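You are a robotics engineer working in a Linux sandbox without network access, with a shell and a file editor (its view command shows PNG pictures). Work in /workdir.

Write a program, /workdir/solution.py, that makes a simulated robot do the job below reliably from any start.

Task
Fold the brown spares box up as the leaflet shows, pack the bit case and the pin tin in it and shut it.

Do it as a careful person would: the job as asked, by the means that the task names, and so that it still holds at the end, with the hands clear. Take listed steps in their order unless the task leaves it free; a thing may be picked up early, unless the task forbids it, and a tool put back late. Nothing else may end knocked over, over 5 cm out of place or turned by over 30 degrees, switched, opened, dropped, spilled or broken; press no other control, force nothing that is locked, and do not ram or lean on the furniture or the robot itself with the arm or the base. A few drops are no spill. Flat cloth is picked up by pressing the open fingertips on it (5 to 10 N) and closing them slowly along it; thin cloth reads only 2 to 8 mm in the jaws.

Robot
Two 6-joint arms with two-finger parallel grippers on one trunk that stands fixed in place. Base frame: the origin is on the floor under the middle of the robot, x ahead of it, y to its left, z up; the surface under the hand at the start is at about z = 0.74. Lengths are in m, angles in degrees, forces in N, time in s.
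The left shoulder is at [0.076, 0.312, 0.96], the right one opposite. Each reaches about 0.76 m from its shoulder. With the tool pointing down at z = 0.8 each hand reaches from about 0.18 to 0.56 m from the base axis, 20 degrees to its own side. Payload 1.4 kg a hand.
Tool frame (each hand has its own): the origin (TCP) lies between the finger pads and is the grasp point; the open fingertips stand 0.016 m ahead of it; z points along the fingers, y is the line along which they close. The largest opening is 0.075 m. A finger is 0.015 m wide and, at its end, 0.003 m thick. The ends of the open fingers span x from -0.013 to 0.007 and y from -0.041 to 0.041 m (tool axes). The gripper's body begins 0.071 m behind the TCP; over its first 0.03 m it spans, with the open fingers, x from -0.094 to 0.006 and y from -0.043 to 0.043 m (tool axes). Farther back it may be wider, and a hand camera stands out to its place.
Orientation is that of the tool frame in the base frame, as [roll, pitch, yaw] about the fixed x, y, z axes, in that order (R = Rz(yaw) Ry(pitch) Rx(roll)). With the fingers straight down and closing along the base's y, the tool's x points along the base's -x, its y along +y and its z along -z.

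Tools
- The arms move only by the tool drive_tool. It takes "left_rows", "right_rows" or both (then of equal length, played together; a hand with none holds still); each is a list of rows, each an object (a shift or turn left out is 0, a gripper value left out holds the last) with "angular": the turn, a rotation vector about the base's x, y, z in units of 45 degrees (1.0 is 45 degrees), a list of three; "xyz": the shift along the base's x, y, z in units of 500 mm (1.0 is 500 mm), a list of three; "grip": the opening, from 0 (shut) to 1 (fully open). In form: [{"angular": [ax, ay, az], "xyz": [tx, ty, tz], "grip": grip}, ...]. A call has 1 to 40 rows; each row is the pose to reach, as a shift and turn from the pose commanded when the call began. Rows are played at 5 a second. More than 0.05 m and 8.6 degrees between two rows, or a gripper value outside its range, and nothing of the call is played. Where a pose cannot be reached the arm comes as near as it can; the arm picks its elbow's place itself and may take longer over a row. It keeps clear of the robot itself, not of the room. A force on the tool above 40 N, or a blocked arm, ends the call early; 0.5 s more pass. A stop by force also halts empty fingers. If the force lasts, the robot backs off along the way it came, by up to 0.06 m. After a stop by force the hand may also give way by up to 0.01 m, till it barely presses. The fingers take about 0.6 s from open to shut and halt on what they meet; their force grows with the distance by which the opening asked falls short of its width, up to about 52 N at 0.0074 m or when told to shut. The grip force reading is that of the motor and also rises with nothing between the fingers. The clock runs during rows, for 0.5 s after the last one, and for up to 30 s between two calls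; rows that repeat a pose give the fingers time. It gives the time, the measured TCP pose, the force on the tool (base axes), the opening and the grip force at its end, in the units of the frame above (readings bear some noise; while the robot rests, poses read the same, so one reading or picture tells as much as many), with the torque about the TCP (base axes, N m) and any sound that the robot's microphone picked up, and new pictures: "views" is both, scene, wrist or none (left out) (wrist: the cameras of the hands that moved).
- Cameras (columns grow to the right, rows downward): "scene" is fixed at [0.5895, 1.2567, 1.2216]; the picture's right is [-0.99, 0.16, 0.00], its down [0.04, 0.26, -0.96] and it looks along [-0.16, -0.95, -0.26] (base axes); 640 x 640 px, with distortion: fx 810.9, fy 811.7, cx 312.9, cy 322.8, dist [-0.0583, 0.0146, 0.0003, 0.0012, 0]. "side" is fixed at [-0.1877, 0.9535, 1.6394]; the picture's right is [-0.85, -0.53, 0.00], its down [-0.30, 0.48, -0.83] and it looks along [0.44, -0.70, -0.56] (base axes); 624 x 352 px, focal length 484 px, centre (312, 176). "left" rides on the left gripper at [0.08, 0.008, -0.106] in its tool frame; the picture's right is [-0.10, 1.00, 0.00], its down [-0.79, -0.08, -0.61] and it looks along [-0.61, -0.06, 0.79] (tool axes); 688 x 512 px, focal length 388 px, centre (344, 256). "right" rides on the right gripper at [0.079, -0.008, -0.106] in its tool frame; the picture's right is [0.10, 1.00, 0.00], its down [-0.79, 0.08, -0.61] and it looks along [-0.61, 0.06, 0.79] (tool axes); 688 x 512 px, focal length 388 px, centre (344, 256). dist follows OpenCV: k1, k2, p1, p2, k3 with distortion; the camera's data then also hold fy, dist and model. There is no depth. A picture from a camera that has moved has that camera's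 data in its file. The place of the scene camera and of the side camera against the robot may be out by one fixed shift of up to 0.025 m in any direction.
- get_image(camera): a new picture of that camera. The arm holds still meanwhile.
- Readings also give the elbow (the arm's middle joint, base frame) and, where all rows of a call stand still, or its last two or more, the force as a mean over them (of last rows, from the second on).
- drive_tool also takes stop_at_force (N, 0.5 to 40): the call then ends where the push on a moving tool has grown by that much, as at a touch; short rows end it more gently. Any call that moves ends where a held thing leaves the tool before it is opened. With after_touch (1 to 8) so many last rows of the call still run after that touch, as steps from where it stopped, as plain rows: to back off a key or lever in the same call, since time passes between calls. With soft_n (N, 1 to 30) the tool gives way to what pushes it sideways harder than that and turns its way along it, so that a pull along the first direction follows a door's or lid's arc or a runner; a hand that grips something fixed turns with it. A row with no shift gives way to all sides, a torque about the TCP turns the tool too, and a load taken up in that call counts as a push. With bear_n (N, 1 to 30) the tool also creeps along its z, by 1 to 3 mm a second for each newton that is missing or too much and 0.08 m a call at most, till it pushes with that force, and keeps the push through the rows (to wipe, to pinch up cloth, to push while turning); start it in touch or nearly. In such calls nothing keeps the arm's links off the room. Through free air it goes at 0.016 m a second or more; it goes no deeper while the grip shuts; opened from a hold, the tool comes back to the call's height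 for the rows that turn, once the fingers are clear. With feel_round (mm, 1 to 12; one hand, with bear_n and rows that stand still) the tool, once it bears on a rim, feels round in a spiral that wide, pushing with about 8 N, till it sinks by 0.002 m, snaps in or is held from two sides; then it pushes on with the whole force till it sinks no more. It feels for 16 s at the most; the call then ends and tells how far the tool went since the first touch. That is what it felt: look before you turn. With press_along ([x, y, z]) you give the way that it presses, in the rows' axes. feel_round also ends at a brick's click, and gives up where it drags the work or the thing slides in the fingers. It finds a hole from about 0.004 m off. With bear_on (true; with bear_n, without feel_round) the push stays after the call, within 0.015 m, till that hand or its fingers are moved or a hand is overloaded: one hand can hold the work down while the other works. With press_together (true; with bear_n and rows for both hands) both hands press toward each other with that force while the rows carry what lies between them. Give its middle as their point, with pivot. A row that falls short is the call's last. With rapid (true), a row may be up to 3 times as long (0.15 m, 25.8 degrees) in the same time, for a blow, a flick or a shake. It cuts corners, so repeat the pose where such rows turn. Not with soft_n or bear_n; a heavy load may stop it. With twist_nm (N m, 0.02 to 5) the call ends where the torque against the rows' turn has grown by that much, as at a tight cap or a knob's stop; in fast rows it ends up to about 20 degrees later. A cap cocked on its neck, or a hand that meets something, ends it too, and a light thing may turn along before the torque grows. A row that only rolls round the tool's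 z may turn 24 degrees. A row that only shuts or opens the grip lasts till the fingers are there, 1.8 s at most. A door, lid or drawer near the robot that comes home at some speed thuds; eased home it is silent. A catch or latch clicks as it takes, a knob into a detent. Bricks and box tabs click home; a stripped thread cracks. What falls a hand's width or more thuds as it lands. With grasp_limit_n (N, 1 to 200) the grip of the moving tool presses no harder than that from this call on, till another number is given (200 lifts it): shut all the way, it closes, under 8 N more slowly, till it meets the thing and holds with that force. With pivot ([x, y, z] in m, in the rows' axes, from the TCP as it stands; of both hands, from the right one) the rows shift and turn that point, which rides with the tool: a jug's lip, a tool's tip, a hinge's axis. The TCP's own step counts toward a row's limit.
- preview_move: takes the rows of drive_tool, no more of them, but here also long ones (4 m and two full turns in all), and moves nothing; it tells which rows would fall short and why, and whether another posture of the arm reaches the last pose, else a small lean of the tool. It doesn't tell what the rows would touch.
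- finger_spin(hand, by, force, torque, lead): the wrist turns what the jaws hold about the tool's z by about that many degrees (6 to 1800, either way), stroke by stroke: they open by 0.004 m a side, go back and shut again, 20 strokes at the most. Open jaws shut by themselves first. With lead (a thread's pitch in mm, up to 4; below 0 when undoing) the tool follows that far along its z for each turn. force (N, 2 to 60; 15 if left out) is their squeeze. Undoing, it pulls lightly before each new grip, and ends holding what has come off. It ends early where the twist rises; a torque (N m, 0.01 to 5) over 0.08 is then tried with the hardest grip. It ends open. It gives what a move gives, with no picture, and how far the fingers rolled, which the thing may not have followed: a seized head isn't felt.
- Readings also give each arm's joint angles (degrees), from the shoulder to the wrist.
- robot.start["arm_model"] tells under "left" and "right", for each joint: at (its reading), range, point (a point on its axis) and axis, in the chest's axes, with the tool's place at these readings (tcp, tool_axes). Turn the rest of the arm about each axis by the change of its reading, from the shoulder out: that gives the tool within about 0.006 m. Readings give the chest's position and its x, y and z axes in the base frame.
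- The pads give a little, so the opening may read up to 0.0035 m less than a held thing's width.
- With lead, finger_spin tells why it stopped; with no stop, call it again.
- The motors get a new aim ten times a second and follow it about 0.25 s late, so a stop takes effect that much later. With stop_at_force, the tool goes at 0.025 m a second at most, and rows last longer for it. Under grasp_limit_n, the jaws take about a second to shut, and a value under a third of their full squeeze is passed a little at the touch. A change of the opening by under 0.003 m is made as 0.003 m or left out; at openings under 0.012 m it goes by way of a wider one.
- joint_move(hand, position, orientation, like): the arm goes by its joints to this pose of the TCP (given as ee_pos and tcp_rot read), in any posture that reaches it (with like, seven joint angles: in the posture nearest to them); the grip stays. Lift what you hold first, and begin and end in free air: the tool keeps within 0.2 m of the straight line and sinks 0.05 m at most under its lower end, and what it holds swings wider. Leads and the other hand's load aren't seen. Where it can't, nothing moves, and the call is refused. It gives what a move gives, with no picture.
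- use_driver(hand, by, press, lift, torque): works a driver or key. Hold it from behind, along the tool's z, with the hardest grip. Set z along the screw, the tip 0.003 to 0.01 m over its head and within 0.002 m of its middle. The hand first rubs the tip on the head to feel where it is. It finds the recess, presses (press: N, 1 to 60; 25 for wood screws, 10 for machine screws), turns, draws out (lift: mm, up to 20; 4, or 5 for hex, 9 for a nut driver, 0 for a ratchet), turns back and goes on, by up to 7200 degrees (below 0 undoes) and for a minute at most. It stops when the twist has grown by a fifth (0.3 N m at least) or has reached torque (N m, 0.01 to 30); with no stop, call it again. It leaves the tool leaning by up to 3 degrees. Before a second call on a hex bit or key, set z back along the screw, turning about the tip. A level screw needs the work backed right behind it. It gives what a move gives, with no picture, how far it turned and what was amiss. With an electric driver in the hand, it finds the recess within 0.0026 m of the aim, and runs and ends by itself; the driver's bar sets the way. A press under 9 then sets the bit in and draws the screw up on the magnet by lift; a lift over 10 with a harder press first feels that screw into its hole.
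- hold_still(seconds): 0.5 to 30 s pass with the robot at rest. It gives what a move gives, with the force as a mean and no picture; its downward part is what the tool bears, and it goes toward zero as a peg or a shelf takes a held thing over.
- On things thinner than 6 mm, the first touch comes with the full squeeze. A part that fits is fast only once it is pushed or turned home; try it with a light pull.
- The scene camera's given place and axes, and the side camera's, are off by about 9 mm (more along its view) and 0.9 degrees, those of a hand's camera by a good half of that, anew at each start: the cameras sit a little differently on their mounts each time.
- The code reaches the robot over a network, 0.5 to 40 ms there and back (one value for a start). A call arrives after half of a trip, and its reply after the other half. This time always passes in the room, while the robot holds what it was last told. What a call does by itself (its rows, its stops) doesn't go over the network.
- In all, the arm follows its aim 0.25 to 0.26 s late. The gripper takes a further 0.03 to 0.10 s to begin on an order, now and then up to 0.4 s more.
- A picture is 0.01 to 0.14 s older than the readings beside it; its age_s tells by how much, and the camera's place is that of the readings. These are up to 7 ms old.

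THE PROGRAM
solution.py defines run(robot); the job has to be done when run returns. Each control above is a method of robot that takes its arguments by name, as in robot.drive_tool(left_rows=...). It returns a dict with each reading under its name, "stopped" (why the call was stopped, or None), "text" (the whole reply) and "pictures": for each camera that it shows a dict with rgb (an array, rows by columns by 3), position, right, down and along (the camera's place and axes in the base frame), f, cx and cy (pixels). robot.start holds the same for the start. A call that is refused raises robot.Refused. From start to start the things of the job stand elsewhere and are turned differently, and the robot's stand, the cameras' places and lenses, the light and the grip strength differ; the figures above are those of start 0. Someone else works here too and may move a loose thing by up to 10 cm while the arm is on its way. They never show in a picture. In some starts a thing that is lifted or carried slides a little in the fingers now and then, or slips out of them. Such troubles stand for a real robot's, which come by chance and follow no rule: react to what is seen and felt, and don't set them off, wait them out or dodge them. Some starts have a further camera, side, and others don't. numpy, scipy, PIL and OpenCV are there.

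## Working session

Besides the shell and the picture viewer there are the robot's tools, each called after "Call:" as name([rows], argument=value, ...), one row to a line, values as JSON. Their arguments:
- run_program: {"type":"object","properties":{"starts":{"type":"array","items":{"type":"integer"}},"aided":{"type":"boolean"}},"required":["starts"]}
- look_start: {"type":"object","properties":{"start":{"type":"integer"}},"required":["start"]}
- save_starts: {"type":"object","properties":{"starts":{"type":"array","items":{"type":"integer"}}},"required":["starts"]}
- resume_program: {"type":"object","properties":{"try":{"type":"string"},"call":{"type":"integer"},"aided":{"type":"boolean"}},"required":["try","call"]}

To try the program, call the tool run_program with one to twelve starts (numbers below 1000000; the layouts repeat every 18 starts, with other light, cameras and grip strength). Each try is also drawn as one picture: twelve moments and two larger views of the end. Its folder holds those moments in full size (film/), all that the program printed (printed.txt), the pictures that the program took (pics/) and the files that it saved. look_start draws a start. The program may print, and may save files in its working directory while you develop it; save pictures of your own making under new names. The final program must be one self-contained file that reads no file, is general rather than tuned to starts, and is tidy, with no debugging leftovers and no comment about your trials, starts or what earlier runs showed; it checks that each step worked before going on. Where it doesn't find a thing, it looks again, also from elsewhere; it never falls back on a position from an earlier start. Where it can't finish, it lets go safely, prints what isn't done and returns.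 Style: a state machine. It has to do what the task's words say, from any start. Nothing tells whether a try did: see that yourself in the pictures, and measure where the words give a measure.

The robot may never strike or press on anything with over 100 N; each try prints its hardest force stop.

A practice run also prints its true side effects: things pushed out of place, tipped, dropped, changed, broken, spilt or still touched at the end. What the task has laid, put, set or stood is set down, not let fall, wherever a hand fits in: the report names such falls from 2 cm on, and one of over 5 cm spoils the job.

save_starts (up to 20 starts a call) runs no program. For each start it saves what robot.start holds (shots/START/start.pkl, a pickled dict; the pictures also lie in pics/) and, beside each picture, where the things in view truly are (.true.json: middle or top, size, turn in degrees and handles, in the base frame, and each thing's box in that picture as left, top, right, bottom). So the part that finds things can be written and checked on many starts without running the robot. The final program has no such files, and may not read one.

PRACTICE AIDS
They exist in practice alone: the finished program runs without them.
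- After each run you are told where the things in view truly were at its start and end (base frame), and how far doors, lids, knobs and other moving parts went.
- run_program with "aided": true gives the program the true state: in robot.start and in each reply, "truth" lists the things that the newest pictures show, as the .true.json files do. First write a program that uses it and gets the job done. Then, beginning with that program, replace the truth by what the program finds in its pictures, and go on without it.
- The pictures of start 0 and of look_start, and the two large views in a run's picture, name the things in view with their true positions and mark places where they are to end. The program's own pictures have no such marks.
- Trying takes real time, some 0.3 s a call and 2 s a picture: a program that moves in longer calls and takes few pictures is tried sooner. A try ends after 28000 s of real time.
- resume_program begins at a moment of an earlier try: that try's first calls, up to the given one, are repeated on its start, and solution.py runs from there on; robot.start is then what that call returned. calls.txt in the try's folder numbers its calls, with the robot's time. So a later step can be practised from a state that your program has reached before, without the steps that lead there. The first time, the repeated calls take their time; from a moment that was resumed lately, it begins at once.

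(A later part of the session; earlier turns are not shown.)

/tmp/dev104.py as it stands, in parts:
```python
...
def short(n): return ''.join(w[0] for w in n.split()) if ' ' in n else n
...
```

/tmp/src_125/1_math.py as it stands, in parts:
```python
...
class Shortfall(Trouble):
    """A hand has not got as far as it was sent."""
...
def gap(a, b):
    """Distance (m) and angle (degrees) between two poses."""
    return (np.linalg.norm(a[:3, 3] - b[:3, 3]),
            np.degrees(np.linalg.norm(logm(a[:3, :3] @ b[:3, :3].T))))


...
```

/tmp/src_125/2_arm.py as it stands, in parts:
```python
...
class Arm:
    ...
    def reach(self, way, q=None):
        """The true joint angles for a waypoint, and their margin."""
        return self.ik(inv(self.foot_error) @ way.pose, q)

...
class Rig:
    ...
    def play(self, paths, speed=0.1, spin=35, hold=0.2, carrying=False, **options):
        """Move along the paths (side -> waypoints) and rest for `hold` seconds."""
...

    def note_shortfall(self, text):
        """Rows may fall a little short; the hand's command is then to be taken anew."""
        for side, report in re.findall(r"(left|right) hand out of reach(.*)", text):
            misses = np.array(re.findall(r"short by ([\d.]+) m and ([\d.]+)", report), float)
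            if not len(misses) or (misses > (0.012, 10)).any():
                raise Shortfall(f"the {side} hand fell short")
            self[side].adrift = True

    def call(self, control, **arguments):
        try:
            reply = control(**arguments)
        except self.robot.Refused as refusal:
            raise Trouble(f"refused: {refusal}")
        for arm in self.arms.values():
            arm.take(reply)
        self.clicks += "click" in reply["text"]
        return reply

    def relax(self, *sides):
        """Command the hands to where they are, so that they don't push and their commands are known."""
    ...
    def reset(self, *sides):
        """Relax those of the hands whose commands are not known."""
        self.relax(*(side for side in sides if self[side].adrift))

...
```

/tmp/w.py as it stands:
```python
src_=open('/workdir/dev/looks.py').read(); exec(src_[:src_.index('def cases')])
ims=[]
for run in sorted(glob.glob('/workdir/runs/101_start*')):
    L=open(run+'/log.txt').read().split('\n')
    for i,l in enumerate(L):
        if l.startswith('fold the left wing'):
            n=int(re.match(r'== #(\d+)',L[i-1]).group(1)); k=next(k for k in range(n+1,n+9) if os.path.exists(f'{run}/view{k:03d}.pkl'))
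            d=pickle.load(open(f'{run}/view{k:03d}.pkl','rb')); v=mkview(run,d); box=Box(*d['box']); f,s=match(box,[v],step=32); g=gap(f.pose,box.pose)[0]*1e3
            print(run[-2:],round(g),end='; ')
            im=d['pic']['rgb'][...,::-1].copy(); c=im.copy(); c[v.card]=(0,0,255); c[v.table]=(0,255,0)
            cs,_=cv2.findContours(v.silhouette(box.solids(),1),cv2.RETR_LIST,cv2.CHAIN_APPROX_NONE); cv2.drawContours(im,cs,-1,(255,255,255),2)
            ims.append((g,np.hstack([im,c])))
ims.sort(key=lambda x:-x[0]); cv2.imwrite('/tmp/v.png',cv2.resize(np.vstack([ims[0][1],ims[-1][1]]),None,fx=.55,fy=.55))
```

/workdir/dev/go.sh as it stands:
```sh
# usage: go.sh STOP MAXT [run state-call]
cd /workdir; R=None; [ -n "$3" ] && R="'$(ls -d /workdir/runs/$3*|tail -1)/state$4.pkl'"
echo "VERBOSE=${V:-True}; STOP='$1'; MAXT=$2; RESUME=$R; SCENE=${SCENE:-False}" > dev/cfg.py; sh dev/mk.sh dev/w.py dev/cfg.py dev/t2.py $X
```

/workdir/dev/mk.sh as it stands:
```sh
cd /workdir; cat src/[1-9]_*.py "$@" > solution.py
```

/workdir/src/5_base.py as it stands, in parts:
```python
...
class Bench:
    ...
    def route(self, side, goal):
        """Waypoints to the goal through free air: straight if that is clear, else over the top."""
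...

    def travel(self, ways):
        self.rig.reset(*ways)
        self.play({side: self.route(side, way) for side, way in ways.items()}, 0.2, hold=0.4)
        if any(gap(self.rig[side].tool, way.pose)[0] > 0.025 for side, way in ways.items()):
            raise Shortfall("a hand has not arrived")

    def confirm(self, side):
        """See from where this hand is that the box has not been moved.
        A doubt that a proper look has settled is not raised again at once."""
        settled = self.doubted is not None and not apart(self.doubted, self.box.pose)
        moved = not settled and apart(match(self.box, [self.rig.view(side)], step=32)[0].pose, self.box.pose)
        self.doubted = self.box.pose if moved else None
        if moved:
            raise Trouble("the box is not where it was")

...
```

```bash
cd /workdir; python3 - <<'E'
p='src/2_arm.py'; s=open(p).read()
old=s[s.index('    def note_shortfall(self, text):'):s.index('    def call(self, control')]
new='''    def note_shortfall(self, text):
        """Rows may fall a little short. That holds both hands back, so their commands are to be taken anew."""
        for side, report in re.findall(r"(left|right) hand out of reach(.*)", text):
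            misses = np.array(re.findall(r"short by ([\\d.]+) m and ([\\d.]+)", report), float)
            if not len(misses) or (misses > (0.012, 10)).any():
                raise Shortfall(f"the {side} hand fell short")
            for arm in self.arms.values():
                arm.adrift = True

'''
s=s.replace(old,new); open(p,'w').write(s)
p='src/5_base.py'; s=open(p).read()
old=s[s.index('    def travel(self, ways):'):s.index('    def confirm(self, side):')]
new='''    def travel(self, ways):
        """Bring the hands to these waypoints; one that ends a little off starts afresh from there."""
        for _ in range(2):
            self.rig.reset(*ways)
            self.play({side: self.route(side, way) for side, way in ways.items()}, 0.2, hold=0.4)
            misses = {side: gap(self.rig[side].tool, way.pose)[0] for side, way in ways.items()}
            if max(misses.values()) > 0.025:
                raise Shortfall("a hand has not arrived")
            ways = {side: ways[side] for side, miss in misses.items() if miss > 0.007}
            if not ways:
                return
            self.rig.relax(*ways)

'''
s=s.replace(old,new); open(p,'w').write(s)
E
cat runs/123_start155/printed.txt | head -60; grep -h 'out of reach' runs/12[56]_*/log.txt | cut -c1-250
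```

```text
find the blank
move the pin tin out of the way
put the box in place
put the box in place
put the box in place
put the box in place
  trouble: the left hand fell short
put the box in place
put the box in place
put the box in place
put the box in place
lift the left side
fold the left side up
fold the left side up
lift the right side
fold the right side up
fold the left ears in
fold the right ears in
fold the front up
roll the front over until its tabs click
put the box in place
fold the back up
  trouble: stopped in row 5 (left hand): the force on the tool passed its limit at 40 N (the readings are from after the stop); the commanded pose is now the measured one
fold the back up
  trouble: stopped in row 5 (left hand): the force on the tool passed its limit at 40 N (the readings are from after the stop); the commanded pose is now the measured one
put the box in place
fold the back up
crease the lid
fold the left wing in
fold the right wing in
fold the flap in
pack the bit case
pack the pin tin
shut the lid
The box is folded, packed and shut.
  #95 >> None ["left hand out of reach, approached as far as the arm can: row 1 (row 1: the arm would meet the robot's body; short by 0.004 m and 1.0 degrees)"]
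  #96 >> None ["left hand out of reach, approached as far as the arm can: row 1 (row 1: the arm would meet the robot's body; short by 0.009 m and 2.0 degrees)"]
  #223 >> None ["left hand out of reach, approached as far as the arm can: row 1 (row 1: the arm can't take that pose from this posture; short by 0.0 m and 3.0 degrees)"]
  #76 >> None ["right hand out of reach, approached as far as the arm can: row 1 (row 1: the arm would meet the robot's body; short by 0.006 m and 1.0 degrees)"]
  #77 >> None ["right hand out of reach, approached as far as the arm can: row 1 (row 1: the arm would meet the robot's body; short by 0.011 m and 2.0 degrees)"]
  #78 >> None ["right hand out of reach, approached as far as the arm can: row 1 (row 1: the arm would meet the robot's body; short by 0.011 m and 2.0 degrees)"]
  #104 >> None ["left hand out of reach, approached as far as the arm can: row 1 (row 1: the arm would meet the robot's body; short by 0.004 m and 1.0 degrees)"]
  #105 >> None ["left hand out of reach, approached as far as the arm can: row 1 (row 1: the arm would meet the robot's body; short by 0.01 m and 2.0 degrees)"]
  #106 >> None ["left hand out of reach, approached as far as the arm can: row 1 (row 1: the arm would meet the robot's body; short by 0.009 m and 2.0 degrees)"]
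```

```bash
cd /workdir; awk 'length>120' src/*.py; V=True sh dev/go.sh '' 12; python3 -c "import ast;ast.parse(open('solution.py').read())"
```

```text
(no output)
```

Call:
run_program(starts=[192,193,194,195,196,197,198,199,200,201,202,209], aided=true)

```text
start 192: the program ran to its end; ended at 832 s after 389 calls; force stops 0; side effects: none; picture: runs/127_start192/film.png
truly, at the start (base frame, m): brown spares box middle [0.295, 0.058, 0.741], turned -96.0 degrees; bit case middle [0.466, -0.145, 0.749], turned 157.0 degrees; brown spares box inside top [0.297, 0.058, 0.743], turned -96.0 degrees; pin tin middle [0.35, 0.321, 0.749], turned 86.0 degrees; box leaflet middle [0.429, -0.421, 0.873], turned -83.0 degrees; brown spares box left side middle [0.307, 0.17, 0.741], turned to 0.0 degrees (shut 90.0, open 0.0); brown spares box left front ear middle [0.222, 0.179, 0.741], turned to -0.0 degrees (shut 90.0, open 0.0); brown spares box left back ear middle [0.389, 0.162, 0.741], turned to 0.0 degrees (shut 90.0, open 0.0); brown spares box left lid wing middle [0.469, 0.143, 0.741], turned to 0.0 degrees (shut 90.0, open 0.0); brown spares box front wall middle [0.212, 0.066, 0.741], turned to -0.0 degrees (shut 90.0, open 0.0); brown spares box back wall middle [0.378, 0.049, 0.741], turned to -0.0 degrees (shut 90.0, open 0.0); brown spares box wall top middle [0.188, 0.069, 0.741], turned to -0.0 degrees (shut 90.0, open 0.0); brown spares box inner wall middle [0.163, 0.072, 0.741], turned to 0.0 degrees (shut 90.0, open 0.0); brown spares box lid middle [0.456, 0.041, 0.741], turned to -0.0 degrees (shut 90.0, open 0.0); brown spares box right side middle [0.284, -0.055, 0.741], turned to 0.0 degrees (shut 90.0, open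 0.0); brown spares box lid flap middle [0.529, 0.034, 0.741], turned to 0.0 degrees (shut 90.0, open 0.0)
truly, at the end (base frame, m): brown spares box middle [0.333, 0.109, 0.741], turned -83.0 degrees; brown spares box inside top [0.335, 0.11, 0.743], turned -83.0 degrees; pin tin middle [0.329, 0.146, 0.752], turned 7.0 degrees; box leaflet middle [0.429, -0.421, 0.873], turned -83.0 degrees; brown spares box left side middle [0.321, 0.2, 0.763], turned to 91.0 degrees (shut 90.0, open 0.0); brown spares box left lid wing middle [0.327, 0.195, 0.766], turned to 95.6 degrees (shut 90.0, open 0.0); brown spares box left front ear middle [0.267, 0.165, 0.763], turned to 89.6 degrees (shut 90.0, open 0.0); brown spares box wall top middle [0.275, 0.102, 0.785], turned to 77.9 degrees (shut 90.0, open 0.0); brown spares box left back ear middle [0.383, 0.183, 0.762], turned to 89.5 degrees (shut 90.0, open 0.0); brown spares box lid middle [0.34, 0.11, 0.782], turned to 95.5 degrees (shut 90.0, open 0.0); brown spares box inner wall middle [0.279, 0.102, 0.765], turned to 101.0 degrees (shut 90.0, open 0.0); brown spares box front wall middle [0.272, 0.101, 0.763], turned to 89.5 degrees (shut 90.0, open 0.0); brown spares box lid flap middle [0.283, 0.103, 0.762], turned to 84.1 degrees (shut 90.0, open 0.0); brown spares box back wall middle [0.395, 0.117, 0.763], turned to 87.3 degrees (shut 90.0, open 0.0); brown spares box right front ear middle [0.283, 0.038, 0.763], turned to 89.6 degrees (shut 90.0, open 0.0); brown spares box right lid wing middle [0.349, 0.025, 0.766], turned to 93.5 degrees (shut 90.0, open 0.0)
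truly, parts that move: brown spares box left side turns from 90 (shut) to 0 (open) degrees: 0 at the start, -0.1 to 136.4 on the way, 91 at the end; brown spares box left front ear turns from 90 (shut) to 0 (open) degrees: -0 at the start, -4.1 to 151.5 on the way, 89.6 at the end; brown spares box left back ear turns from 90 (shut) to 0 (open) degrees: 0 at the start, -4 to 162.6 on the way, 89.5 at the end; brown spares box left lid wing turns from 90 (shut) to 0 (open) degrees: 0 at the start, -0.5 to 172 on the way, 95.6 at the end; brown spares box front wall turns from 90 (shut) to 0 (open) degrees: -0 at the start, -0 to 91 on the way, 89.5 at the end; brown spares box back wall turns from 90 (shut) to 0 (open) degrees: -0 at the start, -0.7 to 90.6 on the way, 87.3 at the end; brown spares box wall top turns from 90 (shut) to 0 (open) degrees: -0 at the start, -0 to 87.3 on the way, 77.9 at the end; brown spares box inner wall turns from 90 (shut) to 0 (open) degrees: 0 at the start, 0 to 109.1 on the way, 101 at the end
calls 389 real 1759 troubles 0 The box is folded, packed and shut.

start 193: the program ran to its end; ended at 820 s after 387 calls; force stops 0; side effects: none; picture: runs/127_start193/film.png
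truly, at the start (base frame, m): brown spares box middle [0.371, 0.125, 0.741], turned -70.0 degrees; bit case middle [0.317, -0.242, 0.749], turned 148.0 degrees; brown spares box inside top [0.373, 0.125, 0.743], turned -70.0 degrees; pin tin middle [0.371, 0.335, 0.749], turned 25.0 degrees; brown spares box left side middle [0.332, 0.231, 0.741], turned to 0.0 degrees (shut 90.0, open 0.0); brown spares box left front ear middle [0.252, 0.201, 0.741], turned to -0.0 degrees (shut 90.0, open 0.0); brown spares box right front ear middle [0.33, -0.011, 0.741], turned to -0.0 degrees (shut 90.0, open 0.0); brown spares box left back ear middle [0.409, 0.259, 0.741], turned to 0.0 degrees (shut 90.0, open 0.0); brown spares box inner wall middle [0.247, 0.079, 0.741], turned to 0.0 degrees (shut 90.0, open 0.0); brown spares box wall top middle [0.27, 0.087, 0.741], turned to -0.0 degrees (shut 90.0, open 0.0); brown spares box front wall middle [0.293, 0.096, 0.741], turned to -0.0 degrees (shut 90.0, open 0.0); brown spares box right side middle [0.41, 0.019, 0.741], turned to 0.0 degrees (shut 90.0, open 0.0); brown spares box back wall middle [0.449, 0.154, 0.741], turned to -0.0 degrees (shut 90.0, open 0.0); brown spares box left lid wing middle [0.489, 0.278, 0.741], turned to 0.0 degrees (shut 90.0, open 0.0); brown spares box lid middle [0.522, 0.181, 0.741], turned to -0.0 degrees (shut 90.0, open 0.0); brown spares box right back ear middle [0.488, 0.047, 0.741], turned to 0.0 degrees (shut 90.0, open 0.0)
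truly, at the end (base frame, m): brown spares box middle [0.335, 0.104, 0.741], turned -84.0 degrees; bit case middle [0.343, 0.071, 0.752], turned -173.0 degrees; pin tin middle [0.327, 0.143, 0.752], turned 6.0 degrees; brown spares box left side middle [0.324, 0.195, 0.763], turned to 89.8 degrees (shut 90.0, open 0.0); brown spares box left lid wing middle [0.33, 0.19, 0.766], turned to 94.3 degrees (shut 90.0, open 0.0); brown spares box wall top middle [0.276, 0.098, 0.785], turned to 77.1 degrees (shut 90.0, open 0.0); brown spares box left back ear middle [0.385, 0.177, 0.763], turned to 89.4 degrees (shut 90.0, open 0.0); brown spares box lid middle [0.342, 0.105, 0.782], turned to 94.9 degrees (shut 90.0, open 0.0); brown spares box inner wall middle [0.28, 0.098, 0.765], turned to 101.7 degrees (shut 90.0, open 0.0); brown spares box front wall middle [0.273, 0.097, 0.763], turned to 89.5 degrees (shut 90.0, open 0.0); brown spares box lid flap middle [0.285, 0.099, 0.763], turned to 84.7 degrees (shut 90.0, open 0.0); box leaflet middle [0.543, -0.431, 0.873], turned -92.0 degrees; brown spares box back wall middle [0.397, 0.111, 0.763], turned to 87.3 degrees (shut 90.0, open 0.0); brown spares box right lid wing middle [0.349, 0.019, 0.766], turned to 93.6 degrees (shut 90.0, open 0.0); brown spares box right back ear middle [0.4, 0.044, 0.763], turned to 89.9 degrees (shut 90.0, open 0.0); brown spares box right side middle [0.345, 0.013, 0.763], turned to 89.6 degrees (shut 90.0, open 0.0)
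truly, parts that move: brown spares box left side turns from 90 (shut) to 0 (open) degrees: 0 at the start, -0.1 to 135.2 on the way, 89.8 at the end; brown spares box left front ear turns from 90 (shut) to 0 (open) degrees: -0 at the start, -1.8 to 152.4 on the way, 89.6 at the end; brown spares box right front ear turns from 90 (shut) to 0 (open) degrees: -0 at the start, -4.8 to 152.5 on the way, 89.6 at the end; brown spares box left back ear turns from 90 (shut) to 0 (open) degrees: 0 at the start, -1.8 to 164.3 on the way, 89.4 at the end; brown spares box inner wall turns from 90 (shut) to 0 (open) degrees: 0 at the start, 0 to 110 on the way, 101.7 at the end; brown spares box wall top turns from 90 (shut) to 0 (open) degrees: -0 at the start, -0 to 83.7 on the way, 77.1 at the end; brown spares box front wall turns from 90 (shut) to 0 (open) degrees: -0 at the start, -0 to 91.2 on the way, 89.5 at the end; brown spares box right side turns from 90 (shut) to 0 (open) degrees: 0 at the start, 0 to 136.7 on the way, 89.6 at the end
calls 387 real 1753 troubles 0 The box is folded, packed and shut.

start 194: the program ran to its end; ended at 813 s after 387 calls; force stops 0; side effects: none; picture: runs/127_start194/film.png
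truly, at the start (base frame, m): brown spares box middle [0.382, 0.069, 0.741], turned -96.0 degrees; bit case middle [0.466, -0.169, 0.749], turned -170.0 degrees; brown spares box inside top [0.384, 0.069, 0.743], turned -96.0 degrees; pin tin middle [0.502, 0.244, 0.749], turned 4.0 degrees; box leaflet middle [0.461, -0.44, 0.873], turned -85.0 degrees; brown spares box left front ear middle [0.31, 0.191, 0.741], turned to -0.0 degrees (shut 90.0, open 0.0); brown spares box left side middle [0.395, 0.181, 0.741], turned to 0.0 degrees (shut 90.0, open 0.0)
truly, at the end (base frame, m): brown spares box middle [0.338, 0.104, 0.741], turned -84.0 degrees; bit case middle [0.344, 0.067, 0.752], turned -174.0 degrees; brown spares box inside top [0.34, 0.104, 0.743], turned -84.0 degrees; pin tin middle [0.334, 0.141, 0.752], turned 5.0 degrees; brown spares box left lid wing middle [0.334, 0.19, 0.768], turned to 94.7 degrees (shut 90.0, open 0.0); brown spares box left side middle [0.329, 0.195, 0.763], turned to 89.2 degrees (shut 90.0, open 0.0); brown spares box left front ear middle [0.274, 0.162, 0.763], turned to 89.5 degrees (shut 90.0, open 0.0); box leaflet middle [0.461, -0.44, 0.873], turned -85.0 degrees; brown spares box wall top middle [0.28, 0.098, 0.785], turned to 77.1 degrees (shut 90.0, open 0.0); brown spares box left back ear middle [0.39, 0.177, 0.763], turned to 89.3 degrees (shut 90.0, open 0.0); brown spares box lid middle [0.345, 0.105, 0.784], turned to 93.4 degrees (shut 90.0, open 0.0); brown spares box lid flap middle [0.288, 0.099, 0.766], turned to 86.1 degrees (shut 90.0, open 0.0); brown spares box inner wall middle [0.284, 0.098, 0.765], turned to 101.7 degrees (shut 90.0, open 0.0); brown spares box front wall middle [0.277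, 0.098, 0.763], turned to 89.5 degrees (shut 90.0, open 0.0); brown spares box back wall middle [0.401, 0.11, 0.763], turned to 87.1 degrees (shut 90.0, open 0.0); brown spares box right front ear middle [0.287, 0.034, 0.763], turned to 89.5 degrees (shut 90.0, open 0.0)
truly, parts that move: brown spares box left front ear turns from 90 (shut) to 0 (open) degrees: -0 at the start, -2 to 150 on the way, 89.5 at the end; brown spares box left side turns from 90 (shut) to 0 (open) degrees: 0 at the start, -0.1 to 135.3 on the way, 89.2 at the end; brown spares box inner wall turns from 90 (shut) to 0 (open) degrees: 0 at the start, 0 to 109.7 on the way, 101.7 at the end; brown spares box wall top turns from 90 (shut) to 0 (open) degrees: -0 at the start, -0 to 83.5 on the way, 77.1 at the end; brown spares box front wall turns from 90 (shut) to 0 (open) degrees: -0 at the start, -0 to 91.5 on the way, 89.5 at the end; brown spares box left back ear turns from 90 (shut) to 0 (open) degrees: 0 at the start, -2 to 162.8 on the way, 89.3 at the end; brown spares box right front ear turns from 90 (shut) to 0 (open) degrees: -0 at the start, -4.6 to 157.1 on the way, 89.5 at the end; brown spares box right side turns from 90 (shut) to 0 (open) degrees: 0 at the start, 0 to 136.6 on the way, 89.2 at the end
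calls 387 real 1820 troubles 0 The box is folded, packed and shut.

start 195: the program ran to its end; ended at 891 s after 432 calls; force stops 0; side effects: none; picture: runs/127_start195/film.png
truly, at the start (base frame, m): brown spares box middle [0.307, 0.058, 0.741], turned -107.0 degrees; bit case middle [0.552, -0.122, 0.749], turned -91.0 degrees; brown spares box inside top [0.308, 0.058, 0.743], turned -107.0 degrees; pin tin middle [0.388, 0.241, 0.749], turned 177.0 degrees; box leaflet middle [0.431, -0.417, 0.873], turned -104.0 degrees; brown spares box left side middle [0.339, 0.167, 0.741], turned to 0.0 degrees (shut 90.0, open 0.0); brown spares box left front ear middle [0.257, 0.191, 0.741], turned to -0.0 degrees (shut 90.0, open 0.0); brown spares box left back ear middle [0.418, 0.143, 0.741], turned to 0.0 degrees (shut 90.0, open 0.0); brown spares box front wall middle [0.227, 0.082, 0.741], turned to -0.0 degrees (shut 90.0, open 0.0); brown spares box wall top middle [0.203, 0.089, 0.741], turned to -0.0 degrees (shut 90.0, open 0.0); brown spares box inner wall middle [0.18, 0.096, 0.741], turned to 0.0 degrees (shut 90.0, open 0.0); brown spares box back wall middle [0.387, 0.034, 0.741], turned to -0.0 degrees (shut 90.0, open 0.0); brown spares box left lid wing middle [0.493, 0.11, 0.741], turned to 0.0 degrees (shut 90.0, open 0.0); brown spares box lid middle [0.461, 0.012, 0.741], turned to -0.0 degrees (shut 90.0, open 0.0); brown spares box right side middle [0.274, -0.05, 0.741], turned to 0.0 degrees (shut 90.0, open 0.0); brown spares box right front ear middle [0.193, -0.025, 0.741], turned to -0.0 degrees (shut 90.0, open 0.0)
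truly, at the end (base frame, m): brown spares box middle [0.344, 0.107, 0.741], turned -82.0 degrees; bit case middle [0.353, 0.068, 0.752], turned -170.0 degrees; brown spares box inside top [0.346, 0.107, 0.743], turned -82.0 degrees; pin tin middle [0.341, 0.144, 0.752], turned -172.0 degrees; box leaflet middle [0.431, -0.417, 0.873], turned -104.0 degrees; brown spares box left lid wing middle [0.336, 0.192, 0.767], turned to 93.9 degrees (shut 90.0, open 0.0); brown spares box left side middle [0.331, 0.197, 0.763], turned to 89.6 degrees (shut 90.0, open 0.0); brown spares box left front ear middle [0.277, 0.162, 0.763], turned to 89.5 degrees (shut 90.0, open 0.0); brown spares box wall top middle [0.286, 0.098, 0.785], turned to 78.6 degrees (shut 90.0, open 0.0); brown spares box left back ear middle [0.392, 0.182, 0.763], turned to 89.4 degrees (shut 90.0, open 0.0); brown spares box lid middle [0.351, 0.108, 0.783], turned to 94.2 degrees (shut 90.0, open 0.0); brown spares box inner wall middle [0.29, 0.099, 0.765], turned to 100.3 degrees (shut 90.0, open 0.0); brown spares box lid flap middle [0.294, 0.099, 0.765], turned to 85.4 degrees (shut 90.0, open 0.0); brown spares box front wall middle [0.283, 0.098, 0.763], turned to 89.4 degrees (shut 90.0, open 0.0); brown spares box back wall middle [0.406, 0.116, 0.763], turned to 87.2 degrees (shut 90.0, open 0.0); brown spares box right lid wing middle [0.361, 0.022, 0.767], turned to 93.3 degrees (shut 90.0, open 0.0)
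truly, parts that move: brown spares box left side turns from 90 (shut) to 0 (open) degrees: 0 at the start, 0 to 136.4 on the way, 89.6 at the end; brown spares box left front ear turns from 90 (shut) to 0 (open) degrees: -0 at the start, -4.1 to 150.4 on the way, 89.5 at the end; brown spares box left back ear turns from 90 (shut) to 0 (open) degrees: 0 at the start, -4.1 to 160.8 on the way, 89.4 at the end; brown spares box front wall turns from 90 (shut) to 0 (open) degrees: -0 at the start, -0 to 91.4 on the way, 89.4 at the end; brown spares box wall top turns from 90 (shut) to 0 (open) degrees: -0 at the start, -0 to 93.7 on the way, 78.6 at the end; brown spares box inner wall turns from 90 (shut) to 0 (open) degrees: 0 at the start, 0 to 110.5 on the way, 100.3 at the end; brown spares box back wall turns from 90 (shut) to 0 (open) degrees: -0 at the start, -0.6 to 90.6 on the way, 87.2 at the end; brown spares box left lid wing turns from 90 (shut) to 0 (open) degrees: 0 at the start, -0.5 to 172 on the way, 93.9 at the end
calls 432 real 1927 troubles 0 The box is folded, packed and shut.

start 196: the program ran to its end; ended at 830 s after 400 calls; force stops 0; side effects: none; picture: runs/127_start196/film.png
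truly, at the start (base frame, m): brown spares box middle [0.354, -0.075, 0.741], turned -67.0 degrees; bit case middle [0.644, -0.127, 0.749], turned -88.0 degrees; brown spares box inside top [0.356, -0.075, 0.743], turned -67.0 degrees; pin tin middle [0.542, 0.185, 0.749], turned -17.0 degrees; brown spares box right side middle [0.398, -0.18, 0.741], turned to 0.0 degrees (shut 90.0, open 0.0); brown spares box right front ear middle [0.319, -0.213, 0.741], turned to -0.0 degrees (shut 90.0, open 0.0); brown spares box right back ear middle [0.474, -0.148, 0.741], turned to 0.0 degrees (shut 90.0, open 0.0); brown spares box front wall middle [0.278, -0.108, 0.741], turned to -0.0 degrees (shut 90.0, open 0.0); brown spares box wall top middle [0.255, -0.117, 0.741], turned to -0.0 degrees (shut 90.0, open 0.0); brown spares box inner wall middle [0.232, -0.127, 0.741], turned to 0.0 degrees (shut 90.0, open 0.0); brown spares box back wall middle [0.431, -0.043, 0.741], turned to -0.0 degrees (shut 90.0, open 0.0); brown spares box right lid wing middle [0.545, -0.107, 0.741], turned to 0.0 degrees (shut 90.0, open 0.0); brown spares box lid middle [0.503, -0.013, 0.741], turned to -0.0 degrees (shut 90.0, open 0.0); brown spares box left side middle [0.311, 0.029, 0.741], turned to 0.0 degrees (shut 90.0, open 0.0); brown spares box left front ear middle [0.232, -0.004, 0.741], turned to -0.0 degrees (shut 90.0, open 0.0); brown spares box left back ear middle [0.387, 0.061, 0.741], turned to 0.0 degrees (shut 90.0, open 0.0)
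truly, at the end (base frame, m): brown spares box middle [0.327, 0.1, 0.741], turned -84.0 degrees; bit case middle [0.33, 0.063, 0.752], turned -174.0 degrees; brown spares box inside top [0.329, 0.1, 0.743], turned -84.0 degrees; pin tin middle [0.324, 0.138, 0.752], turned 5.0 degrees; brown spares box left side middle [0.318, 0.191, 0.763], turned to 89.6 degrees (shut 90.0, open 0.0); brown spares box left lid wing middle [0.323, 0.186, 0.766], turned to 94.3 degrees (shut 90.0, open 0.0); brown spares box left front ear middle [0.263, 0.158, 0.763], turned to 89.6 degrees (shut 90.0, open 0.0); brown spares box wall top middle [0.269, 0.094, 0.785], turned to 77.3 degrees (shut 90.0, open 0.0); brown spares box left back ear middle [0.379, 0.173, 0.763], turned to 89.3 degrees (shut 90.0, open 0.0); brown spares box lid middle [0.334, 0.101, 0.782], turned to 95.1 degrees (shut 90.0, open 0.0); brown spares box inner wall middle [0.273, 0.094, 0.765], turned to 101.5 degrees (shut 90.0, open 0.0); brown spares box front wall middle [0.266, 0.094, 0.763], turned to 89.5 degrees (shut 90.0, open 0.0); brown spares box lid flap middle [0.277, 0.095, 0.763], turned to 84.5 degrees (shut 90.0, open 0.0); brown spares box back wall middle [0.39, 0.107, 0.763], turned to 87.3 degrees (shut 90.0, open 0.0); brown spares box right front ear middle [0.276, 0.03, 0.763], turned to 89.6 degrees (shut 90.0, open 0.0); box leaflet middle [0.561, -0.465, 0.873], turned -92.0 degrees
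truly, parts that move: brown spares box right side turns from 90 (shut) to 0 (open) degrees: 0 at the start, 0 to 136.4 on the way, 89.6 at the end; brown spares box right front ear turns from 90 (shut) to 0 (open) degrees: -0 at the start, -4.2 to 155.9 on the way, 89.6 at the end; brown spares box right back ear turns from 90 (shut) to 0 (open) degrees: 0 at the start, -4.2 to 163.5 on the way, 89.7 at the end; brown spares box front wall turns from 90 (shut) to 0 (open) degrees: -0 at the start, -0 to 91 on the way, 89.5 at the end; brown spares box wall top turns from 90 (shut) to 0 (open) degrees: -0 at the start, -0 to 84.4 on the way, 77.3 at the end; brown spares box inner wall turns from 90 (shut) to 0 (open) degrees: 0 at the start, 0 to 109.8 on the way, 101.5 at the end; brown spares box back wall turns from 90 (shut) to 0 (open) degrees: -0 at the start, -0.5 to 90.6 on the way, 87.3 at the end; brown spares box right lid wing turns from 90 (shut) to 0 (open) degrees: 0 at the start, -0.3 to 172 on the way, 95.1 at the end
calls 400 real 1860 troubles 0 The box is folded, packed and shut.

start 197: the program ran to its end; ended at 813 s after 391 calls; force stops 0; side effects: none; picture: runs/127_start197/film.png
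truly, at the start (base frame, m): brown spares box middle [0.468, 0.057, 0.741], turned -62.0 degrees; bit case middle [0.561, -0.224, 0.749], turned 20.0 degrees; brown spares box inside top [0.47, 0.058, 0.743], turned -62.0 degrees; pin tin middle [0.419, 0.22, 0.749], turned 113.0 degrees; box leaflet middle [0.624, -0.506, 0.873], turned -92.0 degrees; brown spares box left side middle [0.414, 0.157, 0.741], turned to 0.0 degrees (shut 90.0, open 0.0); brown spares box left back ear middle [0.487, 0.196, 0.741], turned to 0.0 degrees (shut 90.0, open 0.0)
truly, at the end (base frame, m): brown spares box middle [0.335, 0.102, 0.741], turned -83.0 degrees; bit case middle [0.34, 0.068, 0.752], turned 8.0 degrees; brown spares box inside top [0.337, 0.102, 0.743], turned -83.0 degrees; pin tin middle [0.332, 0.141, 0.752], turned -174.0 degrees; brown spares box left lid wing middle [0.33, 0.187, 0.767], turned to 94.9 degrees (shut 90.0, open 0.0); brown spares box left side middle [0.325, 0.193, 0.763], turned to 89.4 degrees (shut 90.0, open 0.0); brown spares box left front ear middle [0.27, 0.159, 0.763], turned to 89.6 degrees (shut 90.0, open 0.0); brown spares box wall top middle [0.277, 0.095, 0.785], turned to 77.3 degrees (shut 90.0, open 0.0); brown spares box left back ear middle [0.386, 0.175, 0.763], turned to 89.3 degrees (shut 90.0, open 0.0); brown spares box lid middle [0.342, 0.102, 0.783], turned to 94.2 degrees (shut 90.0, open 0.0); brown spares box inner wall middle [0.281, 0.095, 0.765], turned to 101.5 degrees (shut 90.0, open 0.0); brown spares box lid flap middle [0.285, 0.096, 0.764], turned to 85.3 degrees (shut 90.0, open 0.0); brown spares box front wall middle [0.274, 0.094, 0.763], turned to 89.5 degrees (shut 90.0, open 0.0); brown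 spares box back wall middle [0.398, 0.109, 0.763], turned to 87.2 degrees (shut 90.0, open 0.0); brown spares box right front ear middle [0.285, 0.031, 0.763], turned to 89.6 degrees (shut 90.0, open 0.0); brown spares box right lid wing middle [0.35, 0.017, 0.767], turned to 94.2 degrees (shut 90.0, open 0.0)
truly, parts that move: brown spares box left side turns from 90 (shut) to 0 (open) degrees: 0 at the start, -0.1 to 135.2 on the way, 89.4 at the end; brown spares box left back ear turns from 90 (shut) to 0 (open) degrees: 0 at the start, -1.8 to 162.2 on the way, 89.3 at the end; brown spares box left front ear turns from 90 (shut) to 0 (open) degrees: -0 at the start, -1.8 to 153.8 on the way, 89.6 at the end; brown spares box right front ear turns from 90 (shut) to 0 (open) degrees: -0 at the start, -6 to 154.9 on the way, 89.6 at the end; brown spares box left lid wing turns from 90 (shut) to 0 (open) degrees: 0 at the start, -0.6 to 172 on the way, 94.9 at the end; brown spares box front wall turns from 90 (shut) to 0 (open) degrees: -0 at the start, -0 to 91.3 on the way, 89.5 at the end; brown spares box inner wall turns from 90 (shut) to 0 (open) degrees: 0 at the start, 0 to 109.9 on the way, 101.5 at the end; brown spares box wall top turns from 90 (shut) to 0 (open) degrees: -0 at the start, -0 to 84.3 on the way, 77.3 at the end
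calls 391 real 1756 troubles 0 The box is folded, packed and shut.

start 198: the program ran to its end; ended at 843 s after 402 calls; force stops 0; side effects: none; picture: runs/127_start198/film.png
truly, at the start (base frame, m): brown spares box middle [0.333, 0.03, 0.741], turned -121.0 degrees; bit case middle [0.669, -0.234, 0.749], turned -85.0 degrees; brown spares box inside top [0.334, 0.029, 0.743], turned -121.0 degrees; pin tin middle [0.52, 0.149, 0.749], turned 22.0 degrees; box leaflet middle [0.584, -0.551, 0.873], turned -92.0 degrees; brown spares box left front ear middle [0.317, 0.171, 0.741], turned to -0.0 degrees (shut 90.0, open 0.0); brown spares box left side middle [0.391, 0.128, 0.741], turned to 0.0 degrees (shut 90.0, open 0.0); brown spares box inner wall middle [0.219, 0.098, 0.741], turned to 0.0 degrees (shut 90.0, open 0.0); brown spares box wall top middle [0.24, 0.085, 0.741], turned to -0.0 degrees (shut 90.0, open 0.0); brown spares box right lid wing middle [0.422, -0.142, 0.741], turned to 0.0 degrees (shut 90.0, open 0.0); brown spares box front wall middle [0.261, 0.073, 0.741], turned to -0.0 degrees (shut 90.0, open 0.0)
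truly, at the end (base frame, m): brown spares box middle [0.342, 0.104, 0.741], turned -84.0 degrees; brown spares box inside top [0.344, 0.104, 0.743], turned -84.0 degrees; pin tin middle [0.337, 0.141, 0.752], turned 6.0 degrees; brown spares box left side middle [0.333, 0.195, 0.763], turned to 89.5 degrees (shut 90.0, open 0.0); brown spares box left lid wing middle [0.337, 0.189, 0.766], turned to 94.7 degrees (shut 90.0, open 0.0); brown spares box left front ear middle [0.277, 0.162, 0.763], turned to 89.6 degrees (shut 90.0, open 0.0); brown spares box wall top middle [0.284, 0.097, 0.785], turned to 76.5 degrees (shut 90.0, open 0.0); brown spares box left back ear middle [0.393, 0.177, 0.763], turned to 89.4 degrees (shut 90.0, open 0.0); brown spares box lid middle [0.349, 0.104, 0.782], turned to 94.1 degrees (shut 90.0, open 0.0); brown spares box inner wall middle [0.288, 0.098, 0.765], turned to 102.2 degrees (shut 90.0, open 0.0); brown spares box front wall middle [0.281, 0.097, 0.763], turned to 89.5 degrees (shut 90.0, open 0.0); brown spares box lid flap middle [0.292, 0.098, 0.763], turned to 85.7 degrees (shut 90.0, open 0.0); brown spares box back wall middle [0.404, 0.11, 0.763], turned to 88.2 degrees (shut 90.0, open 0.0); brown spares box right lid wing middle [0.356, 0.019, 0.766], turned to 93.7 degrees (shut 90.0, open 0.0); brown spares box right back ear middle [0.407, 0.043, 0.763], turned to 91.0 degrees (shut 90.0, open 0.0); brown spares box right side middle [0.352, 0.012, 0.763], turned to 89.5 degrees (shut 90.0, open 0.0)
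truly, parts that move: brown spares box left front ear turns from 90 (shut) to 0 (open) degrees: -0 at the start, -2.8 to 150.4 on the way, 89.6 at the end; brown spares box left side turns from 90 (shut) to 0 (open) degrees: 0 at the start, -0.1 to 135.8 on the way, 89.5 at the end; brown spares box inner wall turns from 90 (shut) to 0 (open) degrees: 0 at the start, 0 to 110.7 on the way, 102.2 at the end; brown spares box wall top turns from 90 (shut) to 0 (open) degrees: -0 at the start, -0 to 83.9 on the way, 76.5 at the end; brown spares box right lid wing turns from 90 (shut) to 0 (open) degrees: 0 at the start, 0 to 172 on the way, 93.7 at the end; brown spares box front wall turns from 90 (shut) to 0 (open) degrees: -0 at the start, -0 to 91.2 on the way, 89.5 at the end; brown spares box right back ear turns from 90 (shut) to 0 (open) degrees: 0 at the start, -5.5 to 162.5 on the way, 91 at the end; brown spares box right side turns from 90 (shut) to 0 (open) degrees: 0 at the start, -0.1 to 137 on the way, 89.5 at the end
calls 402 real 1911 troubles 0 The box is folded, packed and shut.

start 199: the program ran to its end; ended at 811 s after 384 calls; force stops 0; side effects: none; picture: runs/127_start199/film.png
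truly, at the start (base frame, m): brown spares box middle [0.407, -0.049, 0.741], turned -94.0 degrees; bit case middle [0.448, -0.266, 0.749], turned -175.0 degrees; brown spares box inside top [0.409, -0.049, 0.743], turned -94.0 degrees; pin tin middle [0.47, 0.129, 0.749], turned 23.0 degrees; brown spares box right front ear middle [0.315, -0.157, 0.741], turned to -0.0 degrees (shut 90.0, open 0.0); brown spares box right side middle [0.4, -0.162, 0.741], turned to 0.0 degrees (shut 90.0, open 0.0); brown spares box right back ear middle [0.482, -0.167, 0.741], turned to 0.0 degrees (shut 90.0, open 0.0); brown spares box front wall middle [0.324, -0.044, 0.741], turned to -0.0 degrees (shut 90.0, open 0.0); brown spares box wall top middle [0.299, -0.042, 0.741], turned to -0.0 degrees (shut 90.0, open 0.0); brown spares box inner wall middle [0.275, -0.041, 0.741], turned to 0.0 degrees (shut 90.0, open 0.0); brown spares box back wall middle [0.49, -0.055, 0.741], turned to -0.0 degrees (shut 90.0, open 0.0); brown spares box right lid wing middle [0.564, -0.162, 0.741], turned to 0.0 degrees (shut 90.0, open 0.0); brown spares box lid middle [0.568, -0.06, 0.741], turned to -0.0 degrees (shut 90.0, open 0.0); brown spares box left front ear middle [0.329, 0.069, 0.741], turned to -0.0 degrees (shut 90.0, open 0.0); brown spares box left side middle [0.414, 0.064, 0.741], turned to 0.0 degrees (shut 90.0, open 0.0); brown spares box left back ear middle [0.497, 0.058, 0.741], turned to 0.0 degrees (shut 90.0, open 0.0)
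truly, at the end (base frame, m): brown spares box middle [0.327, 0.104, 0.741], turned -83.0 degrees; bit case middle [0.331, 0.069, 0.752], turned -173.0 degrees; brown spares box inside top [0.328, 0.104, 0.743], turned -83.0 degrees; pin tin middle [0.324, 0.141, 0.752], turned 6.0 degrees; brown spares box left side middle [0.315, 0.195, 0.763], turned to 89.4 degrees (shut 90.0, open 0.0); brown spares box left lid wing middle [0.321, 0.189, 0.767], turned to 94.6 degrees (shut 90.0, open 0.0); brown spares box left front ear middle [0.261, 0.161, 0.763], turned to 89.5 degrees (shut 90.0, open 0.0); brown spares box wall top middle [0.268, 0.097, 0.785], turned to 77.6 degrees (shut 90.0, open 0.0); brown spares box left back ear middle [0.376, 0.178, 0.763], turned to 89.4 degrees (shut 90.0, open 0.0); brown spares box lid middle [0.334, 0.105, 0.783], turned to 94.3 degrees (shut 90.0, open 0.0); brown spares box inner wall middle [0.272, 0.097, 0.765], turned to 101.2 degrees (shut 90.0, open 0.0); brown spares box lid flap middle [0.277, 0.098, 0.764], turned to 85.3 degrees (shut 90.0, open 0.0); brown spares box front wall middle [0.265, 0.096, 0.763], turned to 89.5 degrees (shut 90.0, open 0.0); brown spares box back wall middle [0.389, 0.112, 0.763], turned to 87.2 degrees (shut 90.0, open 0.0); brown spares box right front ear middle [0.277, 0.032, 0.763], turned to 89.6 degrees (shut 90.0, open 0.0); brown spares box right lid wing middle [0.342, 0.019, 0.767], turned to 94.5 degrees (shut 90.0, open 0.0)
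truly, parts that move: brown spares box right front ear turns from 90 (shut) to 0 (open) degrees: -0 at the start, -5.4 to 156.5 on the way, 89.6 at the end; brown spares box right side turns from 90 (shut) to 0 (open) degrees: 0 at the start, -0.1 to 137 on the way, 89.4 at the end; brown spares box right back ear turns from 90 (shut) to 0 (open) degrees: 0 at the start, -5.4 to 161 on the way, 89.7 at the end; brown spares box front wall turns from 90 (shut) to 0 (open) degrees: -0 at the start, -0 to 91.2 on the way, 89.5 at the end; brown spares box wall top turns from 90 (shut) to 0 (open) degrees: -0 at the start, -0 to 88.5 on the way, 77.6 at the end; brown spares box inner wall turns from 90 (shut) to 0 (open) degrees: 0 at the start, 0 to 109.7 on the way, 101.2 at the end; brown spares box back wall turns from 90 (shut) to 0 (open) degrees: -0 at the start, -0.7 to 90.1 on the way, 87.2 at the end; brown spares box right lid wing turns from 90 (shut) to 0 (open) degrees: 0 at the start, 0 to 172 on the way, 94.5 at the end
calls 384 real 1742 troubles 0 The box is folded, packed and shut.

start 200: the program ran to its end; ended at 808 s after 387 calls; force stops 0; side effects: none; picture: runs/127_start200/film.png
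truly, at the start (base frame, m): brown spares box middle [0.296, -0.055, 0.741], turned -71.0 degrees; bit case middle [0.367, -0.245, 0.749], turned 76.0 degrees; brown spares box inside top [0.298, -0.054, 0.743], turned -71.0 degrees; pin tin middle [0.408, 0.18, 0.749], turned 64.0 degrees; brown spares box left side middle [0.259, 0.052, 0.741], turned to 0.0 degrees (shut 90.0, open 0.0); brown spares box left back ear middle [0.337, 0.079, 0.741], turned to 0.0 degrees (shut 90.0, open 0.0); brown spares box left front ear middle [0.179, 0.024, 0.741], turned to -0.0 degrees (shut 90.0, open 0.0); brown spares box back wall middle [0.375, -0.028, 0.741], turned to -0.0 degrees (shut 90.0, open 0.0); brown spares box front wall middle [0.217, -0.082, 0.741], turned to -0.0 degrees (shut 90.0, open 0.0); brown spares box right front ear middle [0.252, -0.189, 0.741], turned to -0.0 degrees (shut 90.0, open 0.0); brown spares box right side middle [0.333, -0.162, 0.741], turned to 0.0 degrees (shut 90.0, open 0.0); brown spares box wall top middle [0.194, -0.09, 0.741], turned to -0.0 degrees (shut 90.0, open 0.0); brown spares box left lid wing middle [0.418, 0.096, 0.741], turned to 0.0 degrees (shut 90.0, open 0.0); brown spares box inner wall middle [0.171, -0.098, 0.741], turned to 0.0 degrees (shut 90.0, open 0.0); brown spares box lid middle [0.449, -0.002, 0.741], turned to -0.0 degrees (shut 90.0, open 0.0); brown spares box right back ear middle [0.411, -0.134, 0.741], turned to 0.0 degrees (shut 90.0, open 0.0)
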